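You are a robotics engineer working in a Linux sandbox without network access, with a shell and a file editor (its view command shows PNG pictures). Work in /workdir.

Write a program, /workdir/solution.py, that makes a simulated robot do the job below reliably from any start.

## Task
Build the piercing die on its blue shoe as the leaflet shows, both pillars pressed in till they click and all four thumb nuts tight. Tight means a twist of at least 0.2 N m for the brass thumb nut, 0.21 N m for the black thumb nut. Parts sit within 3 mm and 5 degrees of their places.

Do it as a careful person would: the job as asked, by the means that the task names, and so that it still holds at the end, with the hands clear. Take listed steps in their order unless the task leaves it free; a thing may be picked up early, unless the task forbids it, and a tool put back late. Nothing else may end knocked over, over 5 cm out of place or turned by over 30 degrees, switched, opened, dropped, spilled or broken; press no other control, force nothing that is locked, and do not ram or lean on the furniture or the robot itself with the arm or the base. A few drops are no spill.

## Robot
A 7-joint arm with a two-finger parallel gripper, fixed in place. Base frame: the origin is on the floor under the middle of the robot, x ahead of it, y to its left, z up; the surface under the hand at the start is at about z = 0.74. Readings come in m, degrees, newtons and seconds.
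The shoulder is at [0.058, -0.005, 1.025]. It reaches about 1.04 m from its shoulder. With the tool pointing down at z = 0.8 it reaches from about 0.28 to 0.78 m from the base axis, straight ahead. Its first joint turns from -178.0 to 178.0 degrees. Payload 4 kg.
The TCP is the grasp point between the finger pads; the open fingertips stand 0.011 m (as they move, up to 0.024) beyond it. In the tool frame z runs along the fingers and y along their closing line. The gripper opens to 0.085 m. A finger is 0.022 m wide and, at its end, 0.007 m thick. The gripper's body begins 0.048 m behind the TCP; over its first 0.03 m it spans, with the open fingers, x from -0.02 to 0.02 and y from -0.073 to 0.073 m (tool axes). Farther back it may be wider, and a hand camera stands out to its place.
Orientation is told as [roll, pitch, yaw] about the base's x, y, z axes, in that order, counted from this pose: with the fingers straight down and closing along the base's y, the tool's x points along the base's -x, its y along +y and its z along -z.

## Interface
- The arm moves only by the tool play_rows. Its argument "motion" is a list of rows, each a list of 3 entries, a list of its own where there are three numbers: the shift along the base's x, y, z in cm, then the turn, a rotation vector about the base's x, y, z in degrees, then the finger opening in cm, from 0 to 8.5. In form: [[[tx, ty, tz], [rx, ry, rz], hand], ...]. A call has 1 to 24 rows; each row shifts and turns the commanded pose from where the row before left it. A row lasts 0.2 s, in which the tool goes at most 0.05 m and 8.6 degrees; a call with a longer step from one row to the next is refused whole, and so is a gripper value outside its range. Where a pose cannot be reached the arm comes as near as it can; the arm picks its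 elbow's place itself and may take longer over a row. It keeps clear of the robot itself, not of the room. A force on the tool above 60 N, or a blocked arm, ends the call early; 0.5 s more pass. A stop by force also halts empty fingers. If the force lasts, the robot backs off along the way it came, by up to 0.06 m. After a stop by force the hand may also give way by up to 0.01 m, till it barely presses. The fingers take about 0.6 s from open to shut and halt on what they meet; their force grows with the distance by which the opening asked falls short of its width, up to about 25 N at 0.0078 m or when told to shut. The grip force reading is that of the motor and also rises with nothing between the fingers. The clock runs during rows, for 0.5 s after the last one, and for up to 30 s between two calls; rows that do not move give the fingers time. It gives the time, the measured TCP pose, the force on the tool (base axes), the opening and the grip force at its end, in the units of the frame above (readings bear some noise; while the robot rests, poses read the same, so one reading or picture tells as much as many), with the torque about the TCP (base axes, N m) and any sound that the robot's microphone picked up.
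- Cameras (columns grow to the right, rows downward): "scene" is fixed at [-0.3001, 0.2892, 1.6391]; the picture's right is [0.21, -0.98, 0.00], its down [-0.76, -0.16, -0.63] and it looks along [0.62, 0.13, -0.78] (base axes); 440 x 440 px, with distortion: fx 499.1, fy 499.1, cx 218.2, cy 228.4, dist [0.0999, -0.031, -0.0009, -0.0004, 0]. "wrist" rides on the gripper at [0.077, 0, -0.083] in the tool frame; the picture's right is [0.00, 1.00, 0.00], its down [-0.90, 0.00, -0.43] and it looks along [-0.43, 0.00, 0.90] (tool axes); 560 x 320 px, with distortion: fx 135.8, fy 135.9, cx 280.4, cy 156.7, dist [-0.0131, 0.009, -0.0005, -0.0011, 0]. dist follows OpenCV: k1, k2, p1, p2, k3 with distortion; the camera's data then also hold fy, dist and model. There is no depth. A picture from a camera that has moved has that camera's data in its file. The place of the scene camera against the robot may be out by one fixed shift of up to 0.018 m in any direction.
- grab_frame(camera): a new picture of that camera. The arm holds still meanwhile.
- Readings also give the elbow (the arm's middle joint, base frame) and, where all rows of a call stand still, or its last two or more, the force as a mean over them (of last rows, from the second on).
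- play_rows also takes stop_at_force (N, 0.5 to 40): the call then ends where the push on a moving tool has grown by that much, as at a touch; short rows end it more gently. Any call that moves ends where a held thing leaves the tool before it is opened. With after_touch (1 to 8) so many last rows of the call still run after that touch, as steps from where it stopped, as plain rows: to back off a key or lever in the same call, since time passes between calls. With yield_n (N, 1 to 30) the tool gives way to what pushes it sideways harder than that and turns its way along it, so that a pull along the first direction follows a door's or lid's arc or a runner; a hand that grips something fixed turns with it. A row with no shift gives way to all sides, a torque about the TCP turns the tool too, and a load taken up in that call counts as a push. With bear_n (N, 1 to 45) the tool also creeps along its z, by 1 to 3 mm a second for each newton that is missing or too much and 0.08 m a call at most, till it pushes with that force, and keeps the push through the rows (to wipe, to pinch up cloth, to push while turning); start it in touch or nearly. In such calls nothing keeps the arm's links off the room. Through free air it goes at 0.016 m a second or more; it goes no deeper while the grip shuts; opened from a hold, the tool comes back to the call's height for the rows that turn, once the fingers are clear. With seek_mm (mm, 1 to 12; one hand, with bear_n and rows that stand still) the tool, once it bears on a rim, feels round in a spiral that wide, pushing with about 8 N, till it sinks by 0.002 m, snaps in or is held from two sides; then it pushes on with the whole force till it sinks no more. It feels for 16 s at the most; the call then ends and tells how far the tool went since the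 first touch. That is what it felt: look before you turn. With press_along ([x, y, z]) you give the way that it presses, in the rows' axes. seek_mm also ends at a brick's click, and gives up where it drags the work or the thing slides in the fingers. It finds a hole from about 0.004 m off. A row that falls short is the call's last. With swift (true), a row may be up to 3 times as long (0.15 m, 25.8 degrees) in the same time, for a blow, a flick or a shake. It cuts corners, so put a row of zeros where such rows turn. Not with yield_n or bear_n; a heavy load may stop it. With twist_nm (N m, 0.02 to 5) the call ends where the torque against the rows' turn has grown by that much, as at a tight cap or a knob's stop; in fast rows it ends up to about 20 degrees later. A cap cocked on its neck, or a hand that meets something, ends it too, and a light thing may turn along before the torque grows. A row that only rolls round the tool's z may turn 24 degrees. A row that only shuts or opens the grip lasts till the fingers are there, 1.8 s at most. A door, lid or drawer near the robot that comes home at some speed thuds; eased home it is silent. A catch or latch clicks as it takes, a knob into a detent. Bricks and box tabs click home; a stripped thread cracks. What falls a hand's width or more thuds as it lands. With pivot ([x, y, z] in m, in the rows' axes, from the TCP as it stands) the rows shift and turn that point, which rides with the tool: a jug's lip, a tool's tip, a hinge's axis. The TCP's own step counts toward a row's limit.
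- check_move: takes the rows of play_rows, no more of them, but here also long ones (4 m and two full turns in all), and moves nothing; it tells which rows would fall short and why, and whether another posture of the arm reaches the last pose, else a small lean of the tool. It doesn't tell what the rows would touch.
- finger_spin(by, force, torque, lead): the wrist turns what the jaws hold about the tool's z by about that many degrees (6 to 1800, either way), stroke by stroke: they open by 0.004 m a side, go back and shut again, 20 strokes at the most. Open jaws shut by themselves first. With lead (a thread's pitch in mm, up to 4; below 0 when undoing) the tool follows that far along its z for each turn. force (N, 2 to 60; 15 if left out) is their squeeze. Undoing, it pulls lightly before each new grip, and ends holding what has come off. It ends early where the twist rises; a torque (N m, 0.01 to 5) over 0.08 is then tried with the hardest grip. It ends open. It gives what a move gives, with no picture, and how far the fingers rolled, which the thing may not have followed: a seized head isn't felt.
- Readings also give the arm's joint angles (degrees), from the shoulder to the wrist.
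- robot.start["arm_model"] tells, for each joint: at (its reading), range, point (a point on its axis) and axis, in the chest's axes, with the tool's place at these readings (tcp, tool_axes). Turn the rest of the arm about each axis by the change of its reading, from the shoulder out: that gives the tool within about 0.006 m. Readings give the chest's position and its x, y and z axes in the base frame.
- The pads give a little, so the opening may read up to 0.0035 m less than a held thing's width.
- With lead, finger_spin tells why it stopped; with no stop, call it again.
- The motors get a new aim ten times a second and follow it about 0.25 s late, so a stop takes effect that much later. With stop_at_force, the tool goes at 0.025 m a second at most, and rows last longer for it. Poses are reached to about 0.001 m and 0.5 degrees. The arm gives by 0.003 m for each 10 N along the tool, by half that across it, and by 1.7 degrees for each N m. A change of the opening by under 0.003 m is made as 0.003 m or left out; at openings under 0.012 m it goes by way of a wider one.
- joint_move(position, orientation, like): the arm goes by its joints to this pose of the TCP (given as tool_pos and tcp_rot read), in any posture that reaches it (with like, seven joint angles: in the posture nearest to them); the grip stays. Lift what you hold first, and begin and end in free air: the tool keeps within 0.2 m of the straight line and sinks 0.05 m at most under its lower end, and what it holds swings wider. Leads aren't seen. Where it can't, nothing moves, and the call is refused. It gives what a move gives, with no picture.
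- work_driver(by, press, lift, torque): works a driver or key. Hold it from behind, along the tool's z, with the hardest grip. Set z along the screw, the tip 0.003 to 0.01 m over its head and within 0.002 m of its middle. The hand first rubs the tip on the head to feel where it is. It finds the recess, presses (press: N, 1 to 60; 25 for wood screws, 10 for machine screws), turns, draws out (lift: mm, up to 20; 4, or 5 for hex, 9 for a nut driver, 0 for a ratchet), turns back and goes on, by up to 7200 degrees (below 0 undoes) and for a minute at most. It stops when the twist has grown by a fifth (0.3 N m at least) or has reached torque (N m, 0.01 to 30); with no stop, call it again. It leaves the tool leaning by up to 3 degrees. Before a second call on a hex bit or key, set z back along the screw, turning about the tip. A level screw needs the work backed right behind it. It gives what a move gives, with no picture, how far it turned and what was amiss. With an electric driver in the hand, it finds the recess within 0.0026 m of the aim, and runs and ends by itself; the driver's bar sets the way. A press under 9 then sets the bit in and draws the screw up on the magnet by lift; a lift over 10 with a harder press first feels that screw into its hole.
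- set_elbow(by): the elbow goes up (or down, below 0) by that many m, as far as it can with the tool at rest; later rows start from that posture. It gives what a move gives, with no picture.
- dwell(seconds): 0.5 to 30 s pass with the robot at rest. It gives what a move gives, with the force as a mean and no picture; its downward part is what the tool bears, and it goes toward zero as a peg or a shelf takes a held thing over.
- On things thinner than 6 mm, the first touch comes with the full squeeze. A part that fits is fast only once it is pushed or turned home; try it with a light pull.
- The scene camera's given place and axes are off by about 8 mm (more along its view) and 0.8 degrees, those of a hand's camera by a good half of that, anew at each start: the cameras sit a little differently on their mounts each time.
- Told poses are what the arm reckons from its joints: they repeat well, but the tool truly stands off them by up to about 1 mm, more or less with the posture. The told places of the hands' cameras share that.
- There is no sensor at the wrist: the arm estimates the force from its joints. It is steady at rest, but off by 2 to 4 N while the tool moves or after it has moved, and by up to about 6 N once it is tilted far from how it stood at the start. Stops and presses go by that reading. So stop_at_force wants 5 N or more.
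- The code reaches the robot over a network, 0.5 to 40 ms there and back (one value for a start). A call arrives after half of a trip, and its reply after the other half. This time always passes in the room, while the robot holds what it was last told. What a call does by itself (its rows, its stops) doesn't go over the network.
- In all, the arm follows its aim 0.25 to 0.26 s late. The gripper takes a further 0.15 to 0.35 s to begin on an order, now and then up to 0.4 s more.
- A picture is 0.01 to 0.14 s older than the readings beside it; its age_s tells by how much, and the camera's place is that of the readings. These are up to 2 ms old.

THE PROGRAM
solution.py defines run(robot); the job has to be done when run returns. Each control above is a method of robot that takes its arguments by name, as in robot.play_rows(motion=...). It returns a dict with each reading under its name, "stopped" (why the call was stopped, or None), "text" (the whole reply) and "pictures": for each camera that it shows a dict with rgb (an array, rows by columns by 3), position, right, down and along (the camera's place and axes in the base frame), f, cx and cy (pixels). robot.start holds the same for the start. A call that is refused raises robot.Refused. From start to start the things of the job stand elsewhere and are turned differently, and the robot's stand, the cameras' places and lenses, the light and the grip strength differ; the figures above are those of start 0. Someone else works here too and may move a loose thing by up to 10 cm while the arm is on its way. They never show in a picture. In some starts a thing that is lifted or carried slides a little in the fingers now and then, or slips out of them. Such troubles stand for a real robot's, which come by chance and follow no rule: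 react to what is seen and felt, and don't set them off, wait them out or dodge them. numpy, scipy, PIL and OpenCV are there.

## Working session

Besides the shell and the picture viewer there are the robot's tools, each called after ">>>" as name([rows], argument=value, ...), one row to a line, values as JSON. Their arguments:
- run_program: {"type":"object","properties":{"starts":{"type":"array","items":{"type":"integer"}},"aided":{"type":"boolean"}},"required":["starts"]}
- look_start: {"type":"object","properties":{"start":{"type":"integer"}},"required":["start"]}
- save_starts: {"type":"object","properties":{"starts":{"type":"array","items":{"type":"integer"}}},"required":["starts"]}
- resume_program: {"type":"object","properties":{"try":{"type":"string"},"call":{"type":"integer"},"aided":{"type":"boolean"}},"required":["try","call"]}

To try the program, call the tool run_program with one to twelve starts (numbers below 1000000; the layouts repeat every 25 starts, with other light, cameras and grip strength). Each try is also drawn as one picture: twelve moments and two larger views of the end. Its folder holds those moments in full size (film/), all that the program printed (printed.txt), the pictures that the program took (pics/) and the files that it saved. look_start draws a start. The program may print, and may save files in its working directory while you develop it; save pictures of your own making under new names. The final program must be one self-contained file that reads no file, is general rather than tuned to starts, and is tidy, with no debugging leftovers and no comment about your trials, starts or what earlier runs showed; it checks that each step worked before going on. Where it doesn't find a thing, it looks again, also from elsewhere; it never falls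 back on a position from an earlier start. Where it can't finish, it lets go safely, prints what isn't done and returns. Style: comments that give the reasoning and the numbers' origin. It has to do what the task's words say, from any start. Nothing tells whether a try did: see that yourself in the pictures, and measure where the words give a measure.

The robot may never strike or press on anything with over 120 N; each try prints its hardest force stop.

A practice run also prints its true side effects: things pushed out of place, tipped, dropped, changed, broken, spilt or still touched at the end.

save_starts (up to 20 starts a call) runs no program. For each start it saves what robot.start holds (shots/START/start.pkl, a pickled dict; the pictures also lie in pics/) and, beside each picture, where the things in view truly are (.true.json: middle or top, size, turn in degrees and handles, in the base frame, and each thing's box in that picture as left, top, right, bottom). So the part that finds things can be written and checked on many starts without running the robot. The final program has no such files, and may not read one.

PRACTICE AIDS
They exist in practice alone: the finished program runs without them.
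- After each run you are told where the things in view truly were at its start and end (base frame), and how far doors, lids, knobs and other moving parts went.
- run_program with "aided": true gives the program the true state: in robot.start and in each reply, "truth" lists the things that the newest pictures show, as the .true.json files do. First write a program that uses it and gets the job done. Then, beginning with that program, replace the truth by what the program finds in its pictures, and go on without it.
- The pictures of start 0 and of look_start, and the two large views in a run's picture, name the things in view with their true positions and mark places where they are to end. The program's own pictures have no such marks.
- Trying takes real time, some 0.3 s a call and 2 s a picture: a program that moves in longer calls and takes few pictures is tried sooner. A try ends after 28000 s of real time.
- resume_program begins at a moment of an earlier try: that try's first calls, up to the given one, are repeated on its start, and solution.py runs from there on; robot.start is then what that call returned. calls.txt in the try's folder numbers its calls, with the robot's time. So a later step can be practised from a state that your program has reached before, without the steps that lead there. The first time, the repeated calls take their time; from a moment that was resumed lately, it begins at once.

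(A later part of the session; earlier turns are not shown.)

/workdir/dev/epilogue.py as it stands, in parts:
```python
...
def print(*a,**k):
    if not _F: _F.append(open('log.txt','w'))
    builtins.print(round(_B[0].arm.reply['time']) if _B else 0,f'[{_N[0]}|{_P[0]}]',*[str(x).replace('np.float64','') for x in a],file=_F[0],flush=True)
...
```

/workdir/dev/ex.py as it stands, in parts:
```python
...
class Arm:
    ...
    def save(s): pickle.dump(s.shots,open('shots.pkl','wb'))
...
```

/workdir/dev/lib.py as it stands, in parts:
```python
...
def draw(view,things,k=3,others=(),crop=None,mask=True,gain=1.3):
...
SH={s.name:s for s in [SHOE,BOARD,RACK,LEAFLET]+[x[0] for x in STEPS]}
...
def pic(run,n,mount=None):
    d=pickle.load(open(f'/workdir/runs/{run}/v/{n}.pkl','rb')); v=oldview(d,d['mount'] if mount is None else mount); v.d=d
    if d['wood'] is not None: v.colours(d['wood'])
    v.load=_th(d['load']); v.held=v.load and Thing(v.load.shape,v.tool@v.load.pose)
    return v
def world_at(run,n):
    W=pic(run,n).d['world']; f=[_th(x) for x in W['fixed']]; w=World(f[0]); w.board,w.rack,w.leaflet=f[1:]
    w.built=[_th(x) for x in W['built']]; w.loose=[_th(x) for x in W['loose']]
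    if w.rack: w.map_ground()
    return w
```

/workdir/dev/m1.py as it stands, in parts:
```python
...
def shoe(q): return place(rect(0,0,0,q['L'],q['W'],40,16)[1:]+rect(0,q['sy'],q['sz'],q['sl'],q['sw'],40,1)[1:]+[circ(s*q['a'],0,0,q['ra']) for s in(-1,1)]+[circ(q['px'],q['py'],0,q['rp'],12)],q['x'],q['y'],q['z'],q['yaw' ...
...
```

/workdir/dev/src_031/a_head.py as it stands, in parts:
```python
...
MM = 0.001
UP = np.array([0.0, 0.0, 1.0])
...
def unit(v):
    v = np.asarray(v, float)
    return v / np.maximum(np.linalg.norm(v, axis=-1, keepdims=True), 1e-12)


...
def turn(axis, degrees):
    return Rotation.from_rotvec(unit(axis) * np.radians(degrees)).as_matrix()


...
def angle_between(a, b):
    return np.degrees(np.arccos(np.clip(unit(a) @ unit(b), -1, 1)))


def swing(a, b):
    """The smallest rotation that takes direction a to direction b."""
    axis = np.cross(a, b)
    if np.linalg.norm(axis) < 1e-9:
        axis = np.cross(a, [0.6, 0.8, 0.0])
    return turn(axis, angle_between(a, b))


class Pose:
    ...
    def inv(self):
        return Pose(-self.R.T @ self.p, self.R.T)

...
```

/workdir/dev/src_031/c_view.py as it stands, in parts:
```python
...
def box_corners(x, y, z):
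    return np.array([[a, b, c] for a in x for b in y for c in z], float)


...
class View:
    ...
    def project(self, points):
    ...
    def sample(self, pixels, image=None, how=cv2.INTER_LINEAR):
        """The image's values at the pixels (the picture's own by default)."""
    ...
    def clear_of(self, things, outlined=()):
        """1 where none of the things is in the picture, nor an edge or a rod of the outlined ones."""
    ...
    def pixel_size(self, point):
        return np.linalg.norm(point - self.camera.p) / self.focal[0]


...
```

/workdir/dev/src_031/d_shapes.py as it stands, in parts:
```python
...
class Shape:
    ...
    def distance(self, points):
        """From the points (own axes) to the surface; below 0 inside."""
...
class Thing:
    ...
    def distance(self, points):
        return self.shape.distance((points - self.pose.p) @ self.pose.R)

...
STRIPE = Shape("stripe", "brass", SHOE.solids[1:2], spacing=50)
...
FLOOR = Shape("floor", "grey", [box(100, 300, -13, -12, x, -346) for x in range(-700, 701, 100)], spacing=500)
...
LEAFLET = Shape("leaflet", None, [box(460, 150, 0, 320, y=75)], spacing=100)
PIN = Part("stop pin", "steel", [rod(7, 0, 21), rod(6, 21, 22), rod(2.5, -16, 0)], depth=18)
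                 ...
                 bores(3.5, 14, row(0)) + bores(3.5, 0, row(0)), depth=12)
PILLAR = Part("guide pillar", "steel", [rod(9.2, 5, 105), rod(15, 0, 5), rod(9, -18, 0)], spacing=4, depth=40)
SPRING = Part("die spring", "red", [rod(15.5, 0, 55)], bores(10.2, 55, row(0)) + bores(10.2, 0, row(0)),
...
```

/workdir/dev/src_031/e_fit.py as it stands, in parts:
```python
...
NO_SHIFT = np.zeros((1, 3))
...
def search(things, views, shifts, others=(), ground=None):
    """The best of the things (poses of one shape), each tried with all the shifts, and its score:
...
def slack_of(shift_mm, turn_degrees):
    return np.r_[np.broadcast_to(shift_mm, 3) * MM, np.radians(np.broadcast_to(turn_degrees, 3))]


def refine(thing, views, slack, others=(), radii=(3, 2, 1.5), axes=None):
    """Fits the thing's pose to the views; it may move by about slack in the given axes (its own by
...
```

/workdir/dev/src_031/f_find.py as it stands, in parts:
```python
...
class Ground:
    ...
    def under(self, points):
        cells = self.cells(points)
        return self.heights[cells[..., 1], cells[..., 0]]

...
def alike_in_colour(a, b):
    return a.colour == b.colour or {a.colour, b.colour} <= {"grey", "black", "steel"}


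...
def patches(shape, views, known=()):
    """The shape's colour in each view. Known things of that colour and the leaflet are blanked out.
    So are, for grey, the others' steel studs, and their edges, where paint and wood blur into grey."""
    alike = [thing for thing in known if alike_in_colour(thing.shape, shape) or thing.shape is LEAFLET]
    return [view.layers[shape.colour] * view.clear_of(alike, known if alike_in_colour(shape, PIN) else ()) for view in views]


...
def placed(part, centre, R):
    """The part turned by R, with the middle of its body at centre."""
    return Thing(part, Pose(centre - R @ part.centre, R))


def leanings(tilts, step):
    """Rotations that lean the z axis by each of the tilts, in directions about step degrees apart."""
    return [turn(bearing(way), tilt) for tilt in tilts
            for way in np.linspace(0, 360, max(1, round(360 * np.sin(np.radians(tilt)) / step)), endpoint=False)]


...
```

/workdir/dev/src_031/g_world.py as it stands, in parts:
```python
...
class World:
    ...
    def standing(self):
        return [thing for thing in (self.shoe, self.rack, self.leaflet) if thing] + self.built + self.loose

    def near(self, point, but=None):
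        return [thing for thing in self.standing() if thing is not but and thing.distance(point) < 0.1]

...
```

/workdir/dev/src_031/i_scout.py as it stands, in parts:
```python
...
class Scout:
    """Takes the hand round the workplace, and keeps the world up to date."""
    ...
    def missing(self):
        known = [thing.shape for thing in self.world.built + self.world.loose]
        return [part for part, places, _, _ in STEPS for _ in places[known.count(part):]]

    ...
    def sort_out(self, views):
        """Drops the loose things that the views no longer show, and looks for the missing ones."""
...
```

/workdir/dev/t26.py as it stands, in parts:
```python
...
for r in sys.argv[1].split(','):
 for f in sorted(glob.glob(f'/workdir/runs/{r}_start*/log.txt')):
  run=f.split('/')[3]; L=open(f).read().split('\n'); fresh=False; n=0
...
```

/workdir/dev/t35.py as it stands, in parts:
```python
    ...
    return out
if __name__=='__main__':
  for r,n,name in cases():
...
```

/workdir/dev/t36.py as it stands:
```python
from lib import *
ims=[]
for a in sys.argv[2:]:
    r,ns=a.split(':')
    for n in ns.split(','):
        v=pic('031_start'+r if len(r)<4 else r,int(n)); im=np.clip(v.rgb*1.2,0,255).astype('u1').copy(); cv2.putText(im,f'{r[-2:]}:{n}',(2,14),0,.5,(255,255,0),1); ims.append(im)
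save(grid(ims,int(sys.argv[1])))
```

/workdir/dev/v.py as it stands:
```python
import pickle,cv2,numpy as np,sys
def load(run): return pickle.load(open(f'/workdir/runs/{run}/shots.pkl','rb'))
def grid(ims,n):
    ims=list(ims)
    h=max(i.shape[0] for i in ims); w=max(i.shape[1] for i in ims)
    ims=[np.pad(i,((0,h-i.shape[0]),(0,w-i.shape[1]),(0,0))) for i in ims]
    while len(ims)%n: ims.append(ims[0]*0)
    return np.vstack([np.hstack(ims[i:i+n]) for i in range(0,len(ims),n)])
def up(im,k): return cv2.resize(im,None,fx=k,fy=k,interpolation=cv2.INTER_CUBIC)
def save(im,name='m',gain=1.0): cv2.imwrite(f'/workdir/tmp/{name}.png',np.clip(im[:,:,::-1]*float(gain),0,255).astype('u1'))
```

View /workdir/tmp/m.png

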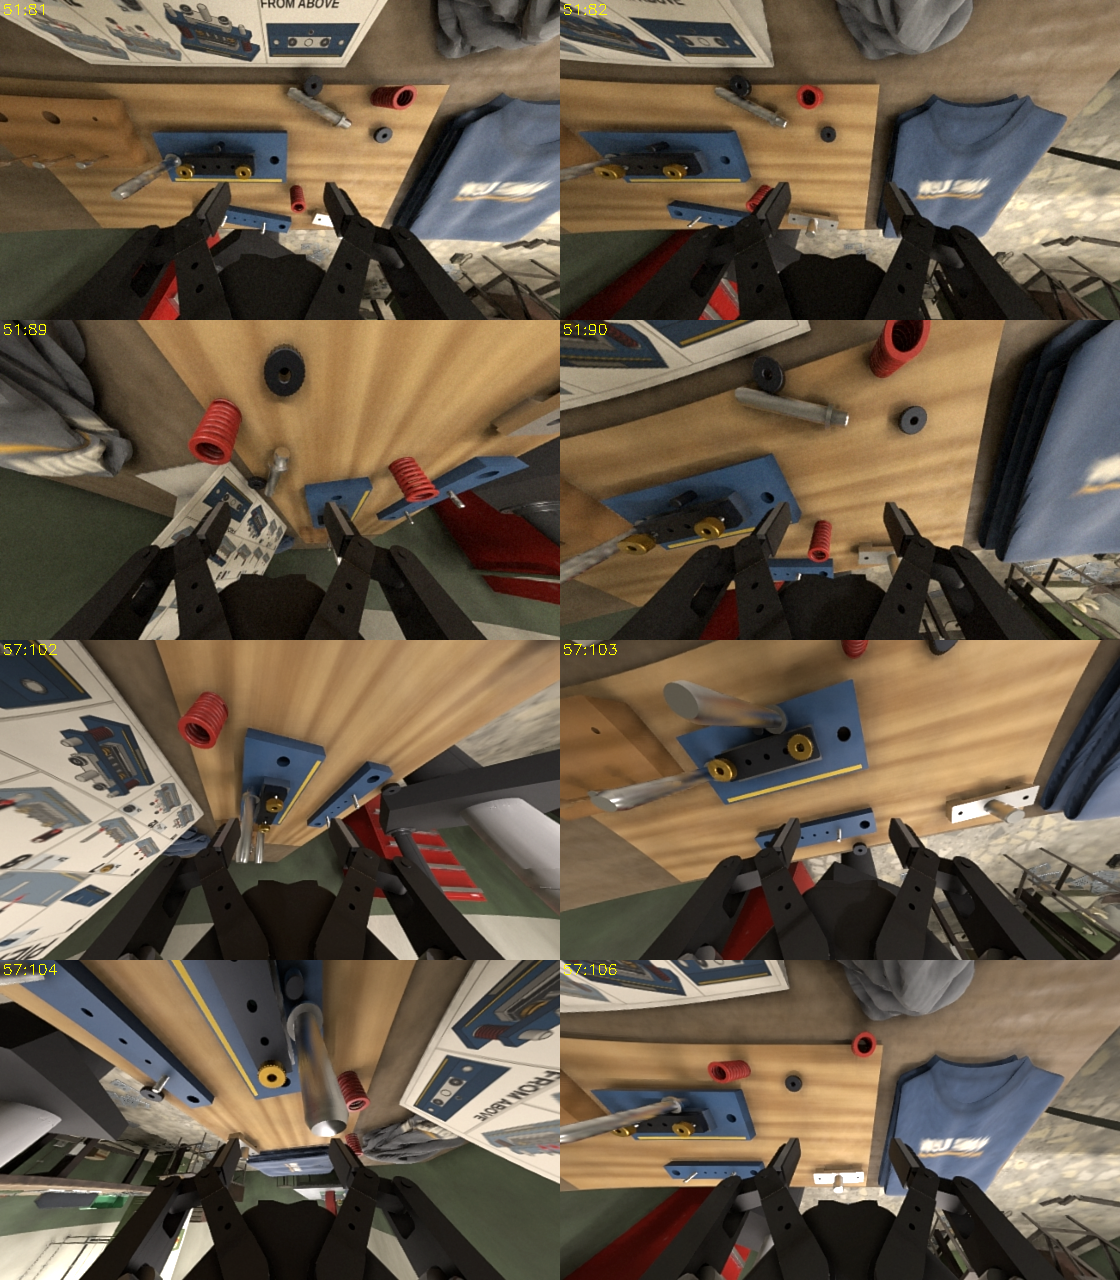

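```bash
cd /workdir/dev; cat > t37.py <<'E'
from lib import *
ims=[]
for a in sys.argv[2:]:
    r,ns,name=a.split(':'); part=[p for p in SH.values() if name in p.name][0]
    for n in ns.split(','):
        R='031_start'+r if len(r)<4 else r
        v=pic(R,int(n)); w=world_at(R,int(n)); known=[*w.standing(),Thing(STRIPE,w.shoe.pose),Thing(FLOOR,w.board.pose)]
        L=patches(part,[v],known)[0]*v.free
        im=np.clip(v.rgb*.6+L[...,None]*[0,200,0],0,255).astype('u1')[:260].copy(); cv2.putText(im,f'{r[-2:]}:{n}',(2,14),0,.5,(255,255,0),1); ims.append(im)
save(grid(ims,int(sys.argv[1])))
E
python3 t37.py 2 51:81,82,90:pillar 57:103,105,106:pillar
```

```text
(no output)
```

View /workdir/tmp/m.png

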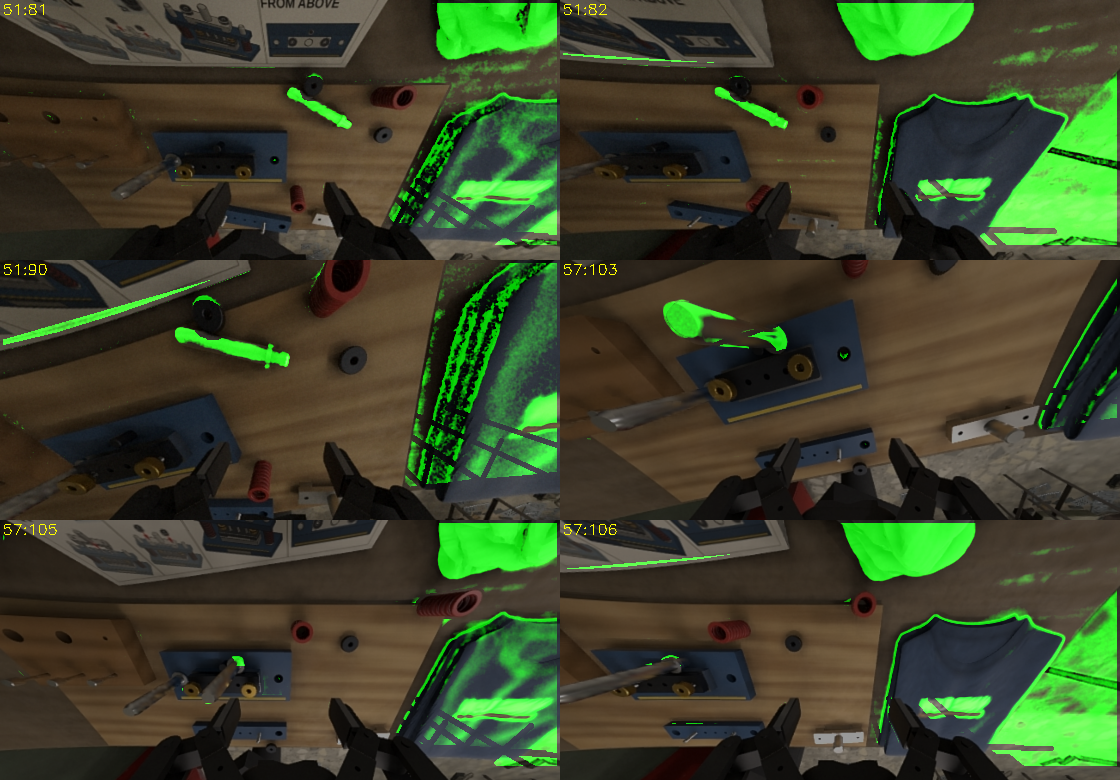

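```bash
cd /workdir; sed -n '/== 8 guide/,$p' runs/031_start58/log.txt | grep -v -E "\] (shoe|aim|seated|gauge)" | sed 's/array//g; s/  */ /g; s/guide pillar//g' | cut -c1-110 | head -64
```

```text
2015 [967|323] == 8  -100.0
2015 [967|323] plan  0.0 0.0 lean 0 0 wrist 0 6
2022 [970|324] take [-0.2 -0.4 0. ] joints [ 21. 49. -20. 55. 15. 78. -8.]
2028 [973|324] grip 0.0187 [-0.1 0. -0.1]
2030 [976|325] < play_rows thud None
2032 [976|325] INJECT 3 28 [-318. 78. 241.]
2033 [977|325] TROUBLE injected
2107 [1010|339] study  -> ('', (0.23), ([-332.3, 70.9, 69.5]), (0.0), 51)
2126 [1017|342] study  -> ('', (0.1), ([-324. , 18.5, 22.6]), (79.8), 88)
2126 [1017|342] plan  0.0 0.0 lean 0 0 wrist -24 6
2135 [1020|343] take [-0.4 -0.2 0. ] joints [ 6. 48. -39. 64. 29. 77. -42.]
2141 [1023|343] grip 0.0187 [ 0.2 0.1 -0.3]
2148 [1027|345] slide 0.42 0.41 [0.3 0. 1. ] 1 
2152 [1031|345] peck [ 0.4 -0.1] 10.0 0.1
2153 [1033|346] slide 0.36 0.33 [-1.7 -0. -1.1] 3 
2158 [1037|346] peck [-0.1 0.1] -0.3 1.8 0.3
2162 [1040|346] peck [1.2 0. ] -0.2 0.6 0.0
2166 [1043|346] peck [-1.9 -0.4] 0.1 1.7 0.1
2170 [1046|346] peck [-0.9 0.2] -0.0 1.3 0.2
2174 [1049|346] peck [-0.1 -0.9] -0.0 2.0 0.1
2178 [1052|346] peck [0.4 0.6] -0.1 2.0 0.1
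2182 [1055|346] peck [2.2 0.3] -3.1 2.0 1.9
2186 [1058|346] down 3.9 [-2.4 -0.3] [-1. 2. 1.]
2193 [1060|346] press 1.9 False [-2. 1. 1.]
2205 [1069|347] touched 8.8
2208 [1070|347] pressed 8.8 False
2214 [1073|347] touched 8.7
2219 [1074|347] pressed 8.6 False
2219 [1074|347] TROUBLE it is not home
2290 [1107|361] study  -> ('', (0.17), ([-83.1, 9.9, 24.5]), (110.4), 90)
2356 [1133|372] study  -> ('', (0.38), ([-86.5, 182.5, -20.9]), (92.5), -5)
2356 [1133|372] plan  0.0 0.0 lean 0 0 wrist 36 6
2367 [1136|373] TROUBLE it is no longer where it was
2415 [1163|384] plan  1.1 0.9 lean 45 50 wrist -80 -71
2428 [1166|385] again  0.46 [2. 6. 0.]
2428 [1166|385] take [1.1 3.5 0. ] joints [-34. 61. -35. 77. -21. 44. -59.]
2434 [1169|385] grip 0.0187 [0. 0.1 0.6]
2448 [1175|387] slide 0.31 0.31 [1. 0. 0.] 0 
2455 [1180|387] peck [-0.5 -0.3] -3.2 1.8 1.8 1.4
2458 [1183|387] down 6.7 [-0.3 0.4] [ 0. -1. 0.]
2461 [1184|387] press 5.8 False [-0. 1. 4.]
2476 [1193|388] touched 7.8
2480 [1194|388] pressed 7.5 False
2486 [1197|388] touched 0.9
2486 [1198|388] < play_rows snap stopped in row 20: the force on the tool changed by as much as was asked; the
2495 [1199|388] pressed -0.1 True
2495 [1199|388] == 9  100.0
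2558 [1232|404] plan  0.0 0.0 lean 0 0 wrist 6 0
2562 [1235|405] TROUBLE it is no longer where it was
2619 [1263|416] study  -> ('', (0.15), ([-73.8, -14.4, 18.8]), (90.7), 101)
2653 [1279|424] plan  0.0 0.0 lean 0 0 wrist 6 0
2658 [1282|425] TROUBLE it is no longer where it was
2713 [1309|436] study  -> ('', (0.21), ([-81.6, 29.5, 108.9]), (90.4), 264)
2747 [1325|444] plan  0.0 0.0 lean 0 0 wrist 6 0
2752 [1328|445] TROUBLE it is no longer where it was
2821 [1365|461] plan  0.0 0.0 lean 0 0 wrist 6 0
2826 [1368|462] TROUBLE it is no longer where it was
2895 [1405|478] plan  0.0 0.0 lean 0 0 wrist 6 0
2900 [1408|479] TROUBLE it is no longer where it was
2970 [1445|495] plan  0.0 0.0 lean 0 0 wrist 6 0
2974 [1448|496] TROUBLE it is no longer where it was
3043 [1485|512] plan  0.0 0.0 lean 0 0 wrist 6 0
3048 [1488|513] TROUBLE it is no longer where it was
3106 [1516|524] study  -> ('', (0.16), ([-75.4, -11.9, 16.6]), (90.6), 98)
```

```bash
cd /workdir/dev; python3 t36.py 2 58:337,338,346,347,373,405
```

```text
(no output)
```

View /workdir/tmp/m.png

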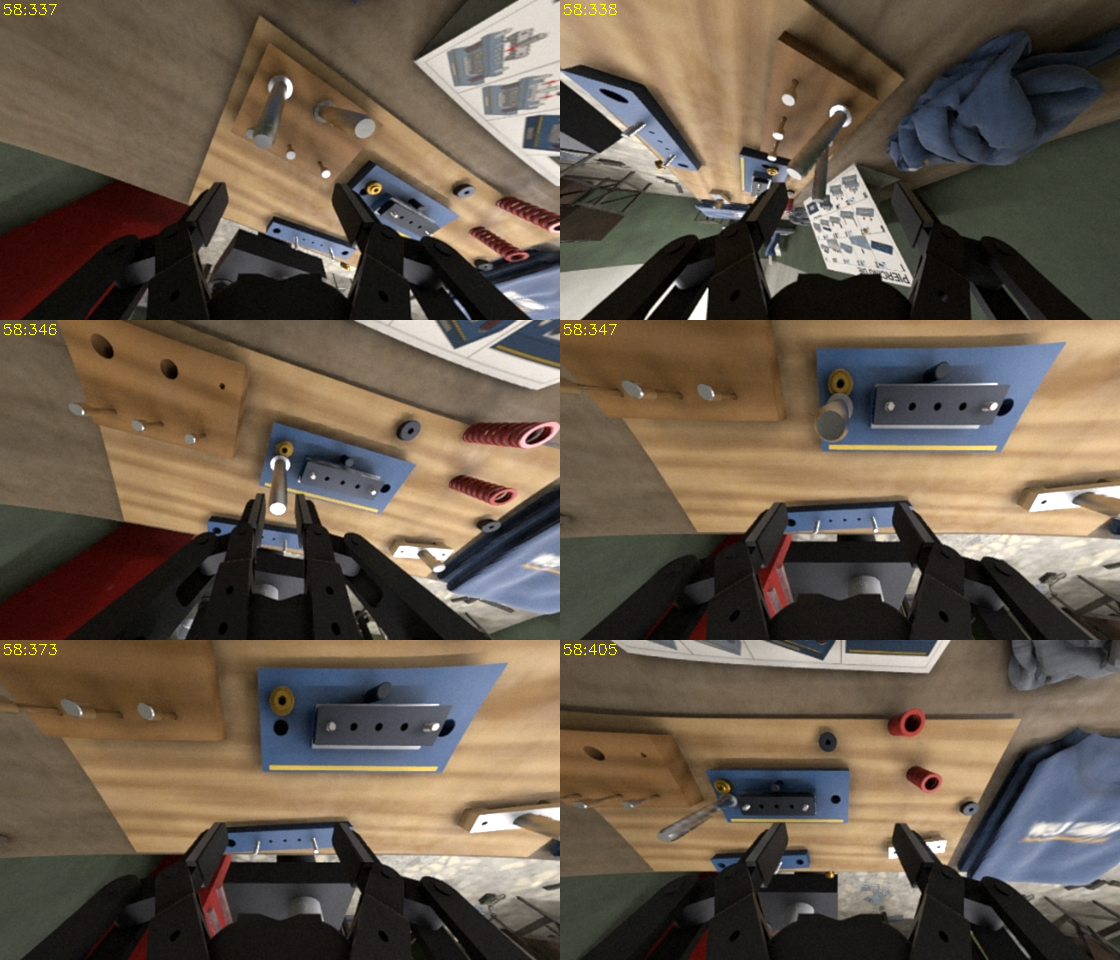

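```bash
cd /workdir/dev; cat > t38.py <<'E'
"""silhouette swarm on the study views of a run"""
from lib import *
import re
def studies(runs):
    out=[]
    for f in sorted(sum([glob.glob(f'/workdir/runs/{r}_start*/log.txt') for r in runs],[])):
        r=f.split('/')[3]
        for l in open(f):
            m=re.search(r"\|(\d+)\] study ([a-z ]+) -> \('([a-z ]+)', \(([\d.-]+)\), array\(\[(.*?)\]\), \(([\d.]+)\)",l)
            if m: out.append((r,int(m[1]),SH[m[3]],float(m[4]),np.array(eval(m[5]))*MM,float(m[6])))
    return out
def swarm(part, point, views, images, ground, spread=0.025, count=2000):
    random = np.random.default_rng(0)
    skin = part.skin[np.abs(part.distance(part.skin)) < 0.1*MM]
    skin = skin[random.permutation(len(skin))[:90]]
    normals = unit(np.stack([part.distance(skin + d) - part.distance(skin - d) for d in np.eye(3) * 0.5*MM], -1))
    centres, turns = point + random.normal(0, spread, (count, 3)), Rotation.random(count, random_state=random)
    for size in spread * 0.75 ** np.arange(1, 13):
        R = turns.as_matrix()
        points = (skin - part.centre) @ R.swapaxes(1, 2) + centres[:, None]
        lift = np.maximum((ground.under(points) - points[..., 2]).max(1) - 0.02, 0)
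        scores = -20 * lift
        for view, image in zip(views, images):
            sight = np.einsum('nij,ni->nj', R, unit(view.camera.p - centres))
            blurred = cv2.GaussianBlur(image, (0, 0), 0.5 + 0.3 * size / view.pixel_size(point))
            scores += np.mean(np.abs(sight @ normals.T) * view.sample(view.project(points), blurred), 1)
        best = np.argsort(-scores)[:count // 10]
        result = placed(part, centres[best[0]], R[best[0]]), scores[best[0]] / len(views)
        best = np.repeat(best, 10)
        centres = centres[best] + random.normal(0, 0.5*size, (count, 3))
        turns = turns[best] * Rotation.from_rotvec(random.normal(0, 0.5*size / np.hypot(part.size[[1,0,0]], part.size[[2,2,1]]) * 2, (count, 3)))
    return result
def votes(part, views, known):
    alike = [t for t in known if alike_in_colour(t.shape, part) or t.shape is LEAFLET]
    return [((view.layers[part.colour] - 0.35) * view.clear_of(alike, known if alike_in_colour(part, PIN) else ()) * view.free).astype(np.float32) for view in views]
if __name__=='__main__':
    rng=np.random.default_rng(1); ims=[]
    for r,n,part,sc,p,tilt in studies(['031']):
        if part.round and not part.long: continue
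        V=[pic(r,i) for i in range(n-3,n)]; w=world_at(r,n-1); P=w.shoe.pose(p)
        t0=time.time(); known=[*w.standing(),Thing(STRIPE,w.shoe.pose)]
        t,s=swarm(part,P+rng.normal(0,.01,3),V,votes(part,V,known),w.ground); t1=time.time()
        around=w.near(t.middle); fits=[]
        for flip in ([np.eye(3),turn([1,0,0],180)]):
            u=placed(part,t.pose(part.centre),t.pose.R@flip)
            u,_=search([u],V,box_corners(*[np.arange(-3,4)*1.5*MM]*3),around)
            u.pose,_=refine(u,V,slack_of(3,(8,8,0) if part.round else 6),around,(4,3,2,1.5)); fits.append(search([u],V,NO_SHIFT,around))
        u,e=max(fits,key=lambda f:f[1])
        print(r[-2:],n,part.name[-6:],'old',sc,round(tilt),'| sw',round(s,2),round(t.pose.tilt),'new',round(e,2),round(u.pose.tilt),'d',((u.middle-P)*1000).round(),'moved',round(np.linalg.norm(u.middle-t.middle)*1000),round(t1-t0,1),'s')
E
python3 t38.py
```

```text
50 16 spring old 0.63 0 | sw 0.22 161 new 0.43 11 d [ 1. -1. -0.] moved 5 0.4 s
51 68 pillar old 0.43 106 | sw 0.18 102 new 0.38 106 d [-1.  2. -5.] moved 2 0.5 s
51 73 pillar old 0.41 82 | sw 0.16 97 new 0.42 81 d [ 0. -0.  0.] moved 10 0.5 s
51 92 pillar old 0.23 112 | sw 0.19 98 new 0.4 95 d [-16.  36. -15.] moved 4 0.4 s
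52 16  plate old 0.53 10 | sw 0.33 156 new 0.54 10 d [ 0.  0. -0.] moved 4 0.4 s
52 22 spring old 0.57 90 | sw 0.29 101 new 0.5 96 d [ 1.  1. -3.] moved 5 0.4 s
52 238 pillar old 0.2 0 | sw 0.13 97 new 0.09 82 d [-55.  70.  70.] moved 11 0.4 s
53 132  punch old 0.53 92 | sw 0.25 83 new 0.52 82 d [ 0. -0.  1.] moved 4 0.4 s
53 145  punch old 0.48 89 | sw 0.36 77 new 0.19 83 d [-107.  -94.   37.] moved 6 0.4 s
53 150  punch old 0.46 82 | sw 0.19 70 new 0.12 108 d [-6. 14. 74.] moved 7 0.5 s
54 39  block old 0.55 17 | sw 0.22 154 new 0.37 15 d [ 0. -1. -4.] moved 7 0.5 s
54 143  punch old 0.18 92 | sw 0.27 114 new 0.21 112 d [-37.   7.  40.] moved 8 0.4 s
54 146  punch old 0.25 68 | sw 0.3 107 new 0.19 107 d [-121.  -14.   57.] moved 7 0.5 s
54 149  punch old 0.25 82 | sw 0.07 102 new 0.21 103 d [ 17. -31. 100.] moved 8 0.4 s
54 152 pillar old 0.15 46 | sw 0.16 44 new 0.17 44 d [-28.  46. -16.] moved 5 0.5 s
56 16  plate old 0.5 0 | sw 0.34 138 new 0.15 137 d [-65.  89. -23.] moved 7 0.5 s
56 19  plate old 0.55 0 | sw 0.33 160 new 0.43 158 d [ 0. -1.  5.] moved 8 0.5 s
56 22 spring old 0.57 90 | sw 0.3 96 new 0.57 90 d [0. 0. 0.] moved 3 0.4 s
56 142  block old 0.24 10 | sw 0.23 34 new 0.25 152 d [ 12.   1. -28.] moved 6 0.5 s
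56 161 spring old 0.57 90 | sw 0.31 98 new 0.56 90 d [ 0.  0. -0.] moved 1 0.4 s
57 16  plate old 0.57 0 | sw 0.37 34 new 0.13 35 d [ 13. -96.  -0.] moved 4 0.5 s
57 19 spring old 0.65 0 | sw 0.22 167 new 0.49 6 d [ 1.  2. -1.] moved 3 0.4 s
58 16  plate old 0.59 0 | sw 0.32 163 new 0.59 0 d [-0. -0. -0.] moved 3 0.5 s
58 19 spring old 0.61 0 | sw 0.23 12 new 0.44 7 d [ 2.  3. -3.] moved 4 0.4 s
58 85  block old 0.61 11 | sw 0.29 78 new 0.32 99 d [ -7.  -7. -11.] moved 6 0.5 s
58 339 pillar old 0.23 0 | sw 0.09 26 new 0.43 24 d [-13.  -2. -12.] moved 4 0.5 s
58 342 pillar old 0.1 80 | sw 0.11 109 new 0.17 70 d [17. 45. 75.] moved 3 0.5 s
58 361 pillar old 0.17 110 | sw 0.18 69 new 0.23 110 d [-129.  -27.   51.] moved 6 0.4 s
58 372 pillar old 0.38 92 | sw 0.19 90 new 0.36 90 d [ 0.  3. -0.] moved 3 0.5 s
58 416 pillar old 0.15 91 | sw 0.06 82 new 0.17 81 d [ 50.  10. 104.] moved 3 0.5 s
58 436 pillar old 0.21 90 | sw 0.13 81 new 0.25 98 d [ 24.  89. -13.] moved 7 0.5 s
58 524 pillar old 0.16 91 | sw 0.04 117 new 0.12 114 d [ 6. 23. 91.] moved 5 0.5 s
59 16 spring old 0.61 0 | sw 0.22 165 new 0.38 13 d [-0. -0.  2.] moved 7 0.4 s
59 39  block old 0.29 10 | sw 0.28 90 new 0.17 90 d [-120.   -6.   49.] moved 5 0.5 s
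60 52  block old 0.62 10 | sw 0.23 54 new 0.27 122 d [ 1. -0.  2.] moved 8 0.5 s
61 44  punch old 0.22 98 | sw 0.33 104 new 0.19 101 d [-29. -70. -50.] moved 15 0.4 s
61 47  punch old 0.22 70 | sw 0.34 76 new 0.17 105 d [  5. -58. -23.] moved 6 0.5 s
61 50  punch old 0.3 86 | sw 0.34 98 new 0.27 86 d [-109.   31.   58.] moved 5 0.5 s
```

```bash
cd /workdir/dev; cat > t39.py <<'E'
"""axis swarm on the study views of a run"""
from t38 import *
def long_axis(part, point, views, images):
    random, length = np.random.default_rng(0), part.size.max()
    along = np.linspace(-0.5, 0.5, 16)[:, None] * length
    middles, ways = point + random.normal(0, 0.025, (3000, 3)), random.normal(0, 1, (3000, 3))
    blurred = [cv2.GaussianBlur(image, (0, 0), 0.3 * part.width / view.pixel_size(point)) for view, image in zip(views, images)]
    for scatter in 0.012 * 0.75 ** np.arange(12):
        points = middles[:, None] + along * unit(ways)[:, None]
        scores = sum(view.sample(view.project(points), image).mean(1) for view, image in zip(views, blurred))
        best = np.argsort(-scores + 2 * np.linalg.norm(middles - point, axis=1))[:300].repeat(10)
        found = middles[best[0]], unit(ways[best[0]])
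        middles = middles[best] + random.normal(0, scatter, (3000, 3))
        ways = unit(ways[best]) + random.normal(0, 2 * scatter / length, (3000, 3))
    return found
def free(part,P,V,w):
    known=[*w.standing(),Thing(STRIPE,w.shoe.pose)]; t0=time.time()
    m,a=long_axis(part,P,V,votes(part,V,known)); t1=time.time()
    around=w.near(m)
    if part.round: turns=[swing(UP,s*a)@R for s in (1,-1) for R in leanings((0,np.degrees(0.004/part.radius)),np.degrees(0.004/part.radius))]
    else: turns=[swing([1,0,0],a)@turn([1,0,0],roll) for roll in range(0,360,8)]
    shifts=box_corners(*[np.arange(-4,5)*2*MM]*3)
    found=[search([placed(part,m,R)],V,shifts,around) for R in turns]; fits=[]
    for u,_ in sorted(found,key=lambda f:f[1])[-5:]:
        u.pose,_=refine(u,V,slack_of(2,(8,8,0) if part.round else 4),around); fits.append(search([u],V,NO_SHIFT,around))
    u,e=max(fits,key=lambda f:f[1]); return u,e,m,a,t1-t0,time.time()-t1
if __name__=='__main__':
    rng=np.random.default_rng(1); ims=[]
    for r,n,part,sc,p,tilt in studies(['031'])+[('031_start57',105,PILLAR,0,np.array([.03,.035,.06]),0)]:
        if part.round and not part.long or n<25 and r[-2:] not in('52','56'): continue
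        V=[pic(r,i) for i in range(n-3,n)]; w=world_at(r,n-1); P=w.shoe.pose(p)
        u,e,m,a,t1,t2=free(part,P+rng.normal(0,.01,3),V,w)
        print(r[-2:],n,part.name[-6:],'old',sc,round(tilt),'| new',round(e,2),round(u.pose.tilt),'d',((u.middle-P)*1000).round(),'moved',round(np.linalg.norm(u.pose(part.centre)-m)*1000),round(min(angle_between(s*a,u.pose.R[:,2*part.round]) for s in(1,-1))),round(t2),'s')
        if sc<0.35 and (e>0.3 or not part.round or n==105): ims+=[cv2.resize(draw(v,[u],k=3,crop=(u.middle,70),mask=False,others=w.near(m)),(330,330),interpolation=cv2.INTER_AREA) for v in V]
    save(grid(ims,3))
E
python3 t39.py
```

```text
51 68 pillar old 0.43 106 | new 0.44 108 d [-1.  1. -2.] moved 6 1 1 s
51 73 pillar old 0.41 82 | new 0.42 81 d [ 0. -0. -0.] moved 4 2 1 s
51 92 pillar old 0.23 112 | new 0.33 107 d [-14.  35. -27.] moved 4 7 1 s
52 16  plate old 0.53 10 | new 0.54 10 d [ 0.  0. -0.] moved 3 3 2 s
52 22 spring old 0.57 90 | new 0.38 148 d [ -6.  -5. -15.] moved 8 10 1 s
52 238 pillar old 0.2 0 | new 0.14 105 d [-20.  80.  61.] moved 14 5 1 s
53 132  punch old 0.53 92 | new 0.27 63 d [-120.   -7.   75.] moved 4 10 1 s
53 145  punch old 0.48 89 | new 0.2 68 d [ 2.  5. 77.] moved 12 8 1 s
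53 150  punch old 0.46 82 | new 0.19 54 d [-109.  -88.   47.] moved 11 8 1 s
54 39  block old 0.55 17 | new 0.16 86 d [37. -0. 39.] moved 10 1 2 s
54 143  punch old 0.18 92 | new 0.23 3 d [-43.  10.  28.] moved 11 4 1 s
54 146  punch old 0.25 68 | new 0.23 90 d [12. 20. 88.] moved 11 5 1 s
54 149  punch old 0.25 82 | new 0.11 29 d [  5. -16. -40.] moved 11 7 0 s
54 152 pillar old 0.15 46 | new 0.27 33 d [-19.  37. -28.] moved 11 3 1 s
56 16  plate old 0.5 0 | new 0.2 112 d [-43.  24. -27.] moved 15 1 2 s
56 19  plate old 0.55 0 | new 0.55 0 d [-0. -0. -0.] moved 6 2 2 s
56 22 spring old 0.57 90 | new 0.51 96 d [-0.  0. -0.] moved 3 10 1 s
56 142  block old 0.24 10 | new 0.43 88 d [ -1. -15. -38.] moved 13 3 1 s
56 161 spring old 0.57 90 | new 0.51 81 d [-1. -1.  0.] moved 4 9 1 s
58 85  block old 0.61 11 | new 0.48 124 d [  4.  -4. -13.] moved 10 5 2 s
58 339 pillar old 0.23 0 | new 0.12 82 d [-27.  36.  79.] moved 12 1 1 s
58 342 pillar old 0.1 80 | new 0.2 149 d [ 22. -12.  74.] moved 8 2 1 s
58 361 pillar old 0.17 110 | new 0.22 90 d [ 6. 10. 79.] moved 2 3 1 s
58 372 pillar old 0.38 92 | new 0.38 93 d [ 0.  0. -0.] moved 4 5 1 s
58 416 pillar old 0.15 91 | new 0.23 12 d [20.  3. 14.] moved 8 3 1 s
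58 436 pillar old 0.21 90 | new 0.22 88 d [ 14. -14.   3.] moved 4 3 1 s
58 524 pillar old 0.16 91 | new 0.2 9 d [22. 13.  8.] moved 13 4 1 s
59 39  block old 0.29 10 | new 0.22 100 d [-145.   -9.   29.] moved 4 1 2 s
60 52  block old 0.62 10 | new 0.62 10 d [ 0.  0. -0.] moved 3 13 2 s
61 44  punch old 0.22 98 | new 0.29 29 d [-23. -86. -67.] moved 9 11 0 s
61 47  punch old 0.22 70 | new 0.29 31 d [ -3. -66. -28.] moved 8 9 0 s
61 50  punch old 0.3 86 | new 0.22 98 d [36. 13. 42.] moved 9 7 1 s
57 105 pillar old 0 0 | new 0.2 47 d [-10.  20.  40.] moved 3 0 1 s
```

View /workdir/tmp/m.png

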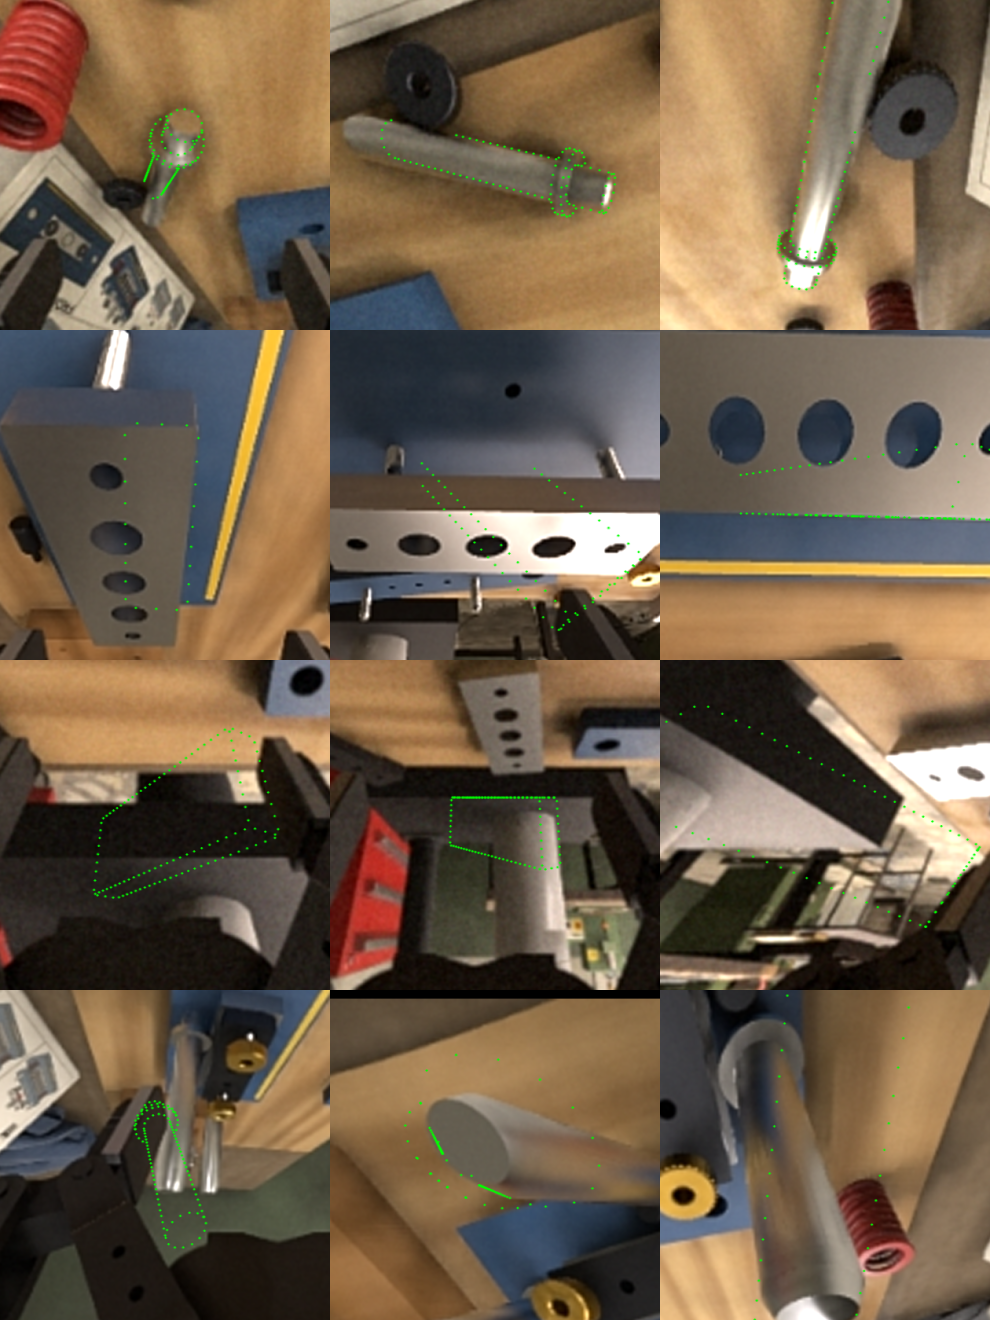

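```bash
cd /workdir/dev; cat > t40.py <<'E'
"""re-run the sweep finder on RUN first-picture"""
from lib import *
import lib
for a in sys.argv[1:]:
    r,n=a.split(':'); r='031_start'+r if len(r)<4 else r; n=int(n)
    V=[pic(r,i) for i in range(n,n+8)]; w=world_at(r,n)
    s=Scout.__new__(Scout); s.world=w; s.study=lambda rough: print('  study',rough.shape.name,(w.shoe.pose.inv()(rough.middle)*1000).round(),round(rough.pose.tilt))
    lib.DEBUG=2; print(a,[p.name for p in s.missing()]); t0=time.time(); s.sort_out(V); print(round(time.time()-t0),'s')
E
grep -n "study\|TROUB" ../runs/031_start59/log.txt | tail -3 | cut -c1-120; python3 t40.py 59:28 51:81; python3 t36.py 2 59:31,32
```

```text
22:180 [85|25] TROUBLE injected
26:243 [118|39] study die block -> ('die block', (0.29), array([-188.9,  -81.2,    5.9]), (9.5), -3)
27:336 [159|58] study brass thumb nut -> ('brass thumb nut', (0.59), array([348.1, -18.3, -15. ]), (0.0), -53)
59:28 ['die block']
0.12 guide pillar 0.98 [-265.   80.   51.] 0
0.12 piercing punch 0.86 [-220.   10.   11.] 0
0.12 piercing punch 0.82 [-280.   10.   11.] 0
0.12 guide pillar 0.81 [-335.   80.   51.] 0
0.12 piercing punch 0.78 [-340.   10.   11.] 0
0.12 stop pin 0.0 [-200.   80.   11.] 0
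0.02 die block 0.26 [-194.  -84.  -14.] 0
0.02 die block 0.24 [-188. -100.  -14.] 0
0.02 die block 0.19 [-178. -130.  -14.] 0
-0.07 die block 0.47 [-190.  -80.    6.] 9
-0.07 die block 0.41 [-194.  -54.   10.] 9
-0.07 die block 0.35 [-184. -104.   -4.] 9
-0.07 die block 0.25 [-178. -132.   -8.] 5
  study die block [-190.  -80.    6.] 9
4 s
51:81 ['guide pillar']
0.12 piercing punch 0.88 [-220.   10.   11.] 0
0.12 piercing punch 0.84 [-280.   10.   11.] 0
0.12 piercing punch 0.83 [-340.   10.   11.] 0
0.12 stop pin 0.0 [-200.   80.   11.] 0
0.12 guide pillar 0.0 [-265.   80.   51.] 0
0.12 guide pillar 0.0 [-335.   80.   51.] 0
-0.07 guide pillar 0.44 [180.  99.  -7.] 90
-0.07 guide pillar 0.33 [168. 103.  -7.] 90
-0.07 guide pillar 0.3 [197.  87.  -7.] 90
-0.07 guide pillar 0.27 [225.  77.   8.] 110
  study guide pillar [225.  77.   8.] 110
8 s
```

View /workdir/tmp/m.png

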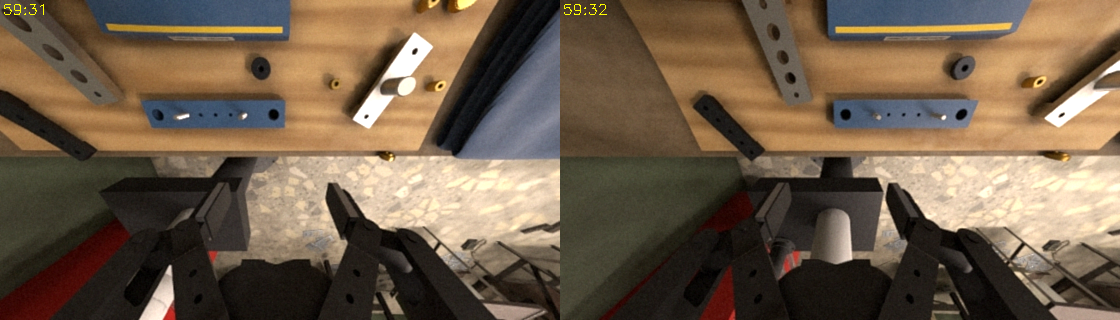

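```bash
cd /workdir/dev; python3 - <<'E'
from lib import *
r='031_start59'; w=world_at(r,38); P=np.array([0.365,0.041,0.76]); print((w.shoe.pose.inv()(P)*1000).round())
ims=[]
for i in (34,35,36,37,38,41):
    v=pic(r,i); ims.append(cv2.resize(draw(v,[],k=3,crop=(w.shoe.pose([-.19,-.08,0]),100),mask=False),(330,330),interpolation=cv2.INTER_AREA))
save(grid(ims,3))
E
```

```text
[-171. -149.  -14.]
```

View /workdir/tmp/m.png

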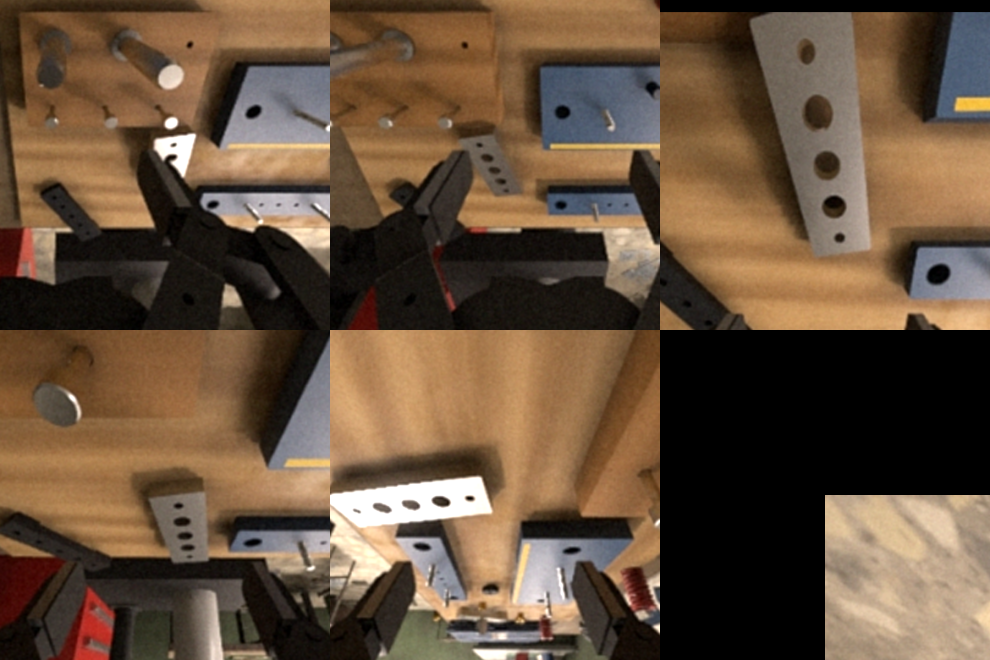

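```bash
cd /workdir; f(){ grep -v -E "\] (shoe|aim|seated)" | sed 's/array//g; s/  */ /g' | cut -c1-120; }; grep -B7 -A1 "left the tool" runs/031_start58/log.txt | f; sed -n '/== 0 stop/,/no room/p' runs/031_start55/log.txt | f | tail -12; sed -n '/== 18 /,/no room/p' runs/031_start53/log.txt | f; grep -n "black" runs/031_start53/log.txt | f | head -5
```

```text
320 [135|49] plan stop pin 1.6 1.7 lean 42 50 wrist -114 -38
335 [139|50] again stop pin 0.55 [-1. 0. 0.]
335 [139|50] take [-0.7 0. 0. ] joints [ -18. 50. -15. 88. 51. 75. -145.]
341 [142|50] grip 0.0141 [ 0.3 0.1 -0.3]
341 [143|51] gauge [0.1 0.1 0.1] 1.7 0.65
343 [145|51] < play_rows None stopped in row 4: the held thing left the tool; the commanded pose is now the measured one
344 [145|51] TROUBLE the arm was held up (stopped in row 4: the held thing left the tool; the commanded pose is now the 
--
858 [413|123] gauge [ 0.1 -0. 0.4] 0.1 0.64
884 [428|126] study die button -> ('die button', (0.59), ([201.7, -49.6, -14. ]), (0.0), 229)
884 [428|126] plan die button 0.0 0.1 lean 0 0 wrist 3 -54
891 [431|127] again die button 0.59 [0. 0. 0.]
891 [431|127] take [ 0.1 -0.7 0. ] joints [-36. 35. -8. 98. 7. 47. -2.]
897 [434|127] grip 0.0161 [-0.1 0.7 -0.1]
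897 [435|128] gauge [-0.5 0.1 0. ] 0.1 0.63
899 [437|128] < play_rows None stopped in row 4: the held thing left the tool; the commanded pose is now the measured on
900 [437|128] TROUBLE the arm was held up (stopped in row 4: the held thing left the tool; the commanded pose is now the
139 [56|20] grip 0.014 [ 0. -0.1 -0.6]
139 [57|21] gauge [ 0.3 -0.1 0. ] 0.0 0.79
143 [59|21] INJECT 4 15 [-76. 60. 85.]
144 [60|21] TROUBLE injected
210 [93|35] study stop pin -> ('stop pin', (0.5), ([-109.5, 94.2, -14.9]), (89.0), 56)
210 [93|35] aside stop pin 0.2 0.3 lean 9 10 wrist -29 -81 tilt 90
223 [96|36] again stop pin 0.5 [-2. 0. 0.]
223 [96|36] take [-0.4 -0.2 0. ] joints [-20. 55. -33. 67. 22. 72. -44.]
229 [99|36] grip 0.0 [-0.1 0. -0.4]
229 [99|36] TROUBLE the fingers did not close on it squarely
302 [135|50] study stop pin -> ('stop pin', (0.47), ([-24.5, 143.8, -27. ]), (89.5), -5)
302 [135|50] TROUBLE the fingers have no room to take it
1415 [790|178] == 18 black thumb nut 50.0
1415 [790|178] TROUBLE the fingers have no room to take it
287:1274 [721|158] == 17 black thumb nut -50.0
288:1274 [721|158] plan black thumb nut 0.0 0.4 lean 0 0 wrist -1 138
289:1280 [724|159] again black thumb nut 0.62 [1. 0. 0.]
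299:1364 [766|174] study black thumb nut -> ('black thumb nut', (0.57), ([181.7, 123.1, -19.8]), (1.8), -38)
300:1364 [766|174] plan black thumb nut 0.0 0.4 lean 0 0 wrist -17 138
```

```bash
cd /workdir/dev; python3 - <<'E'
from lib import *
ims=[]
for r,n,name,ns in (('031_start55',35,'stop pin',(32,33,34,35)),('031_start53',178,'black',(171,172,173,183))):
    w=world_at(r,n); t=[t for t in w.loose if name in t.shape.name][0]
    for i in ns:
        v=pic(r,i); ims.append(cv2.resize(draw(v,[t],k=5,crop=(t.middle,32),mask=False,gain=1.6),(280,280),interpolation=cv2.INTER_AREA))
save(grid(ims,4))
E
```

```text
(no output)
```

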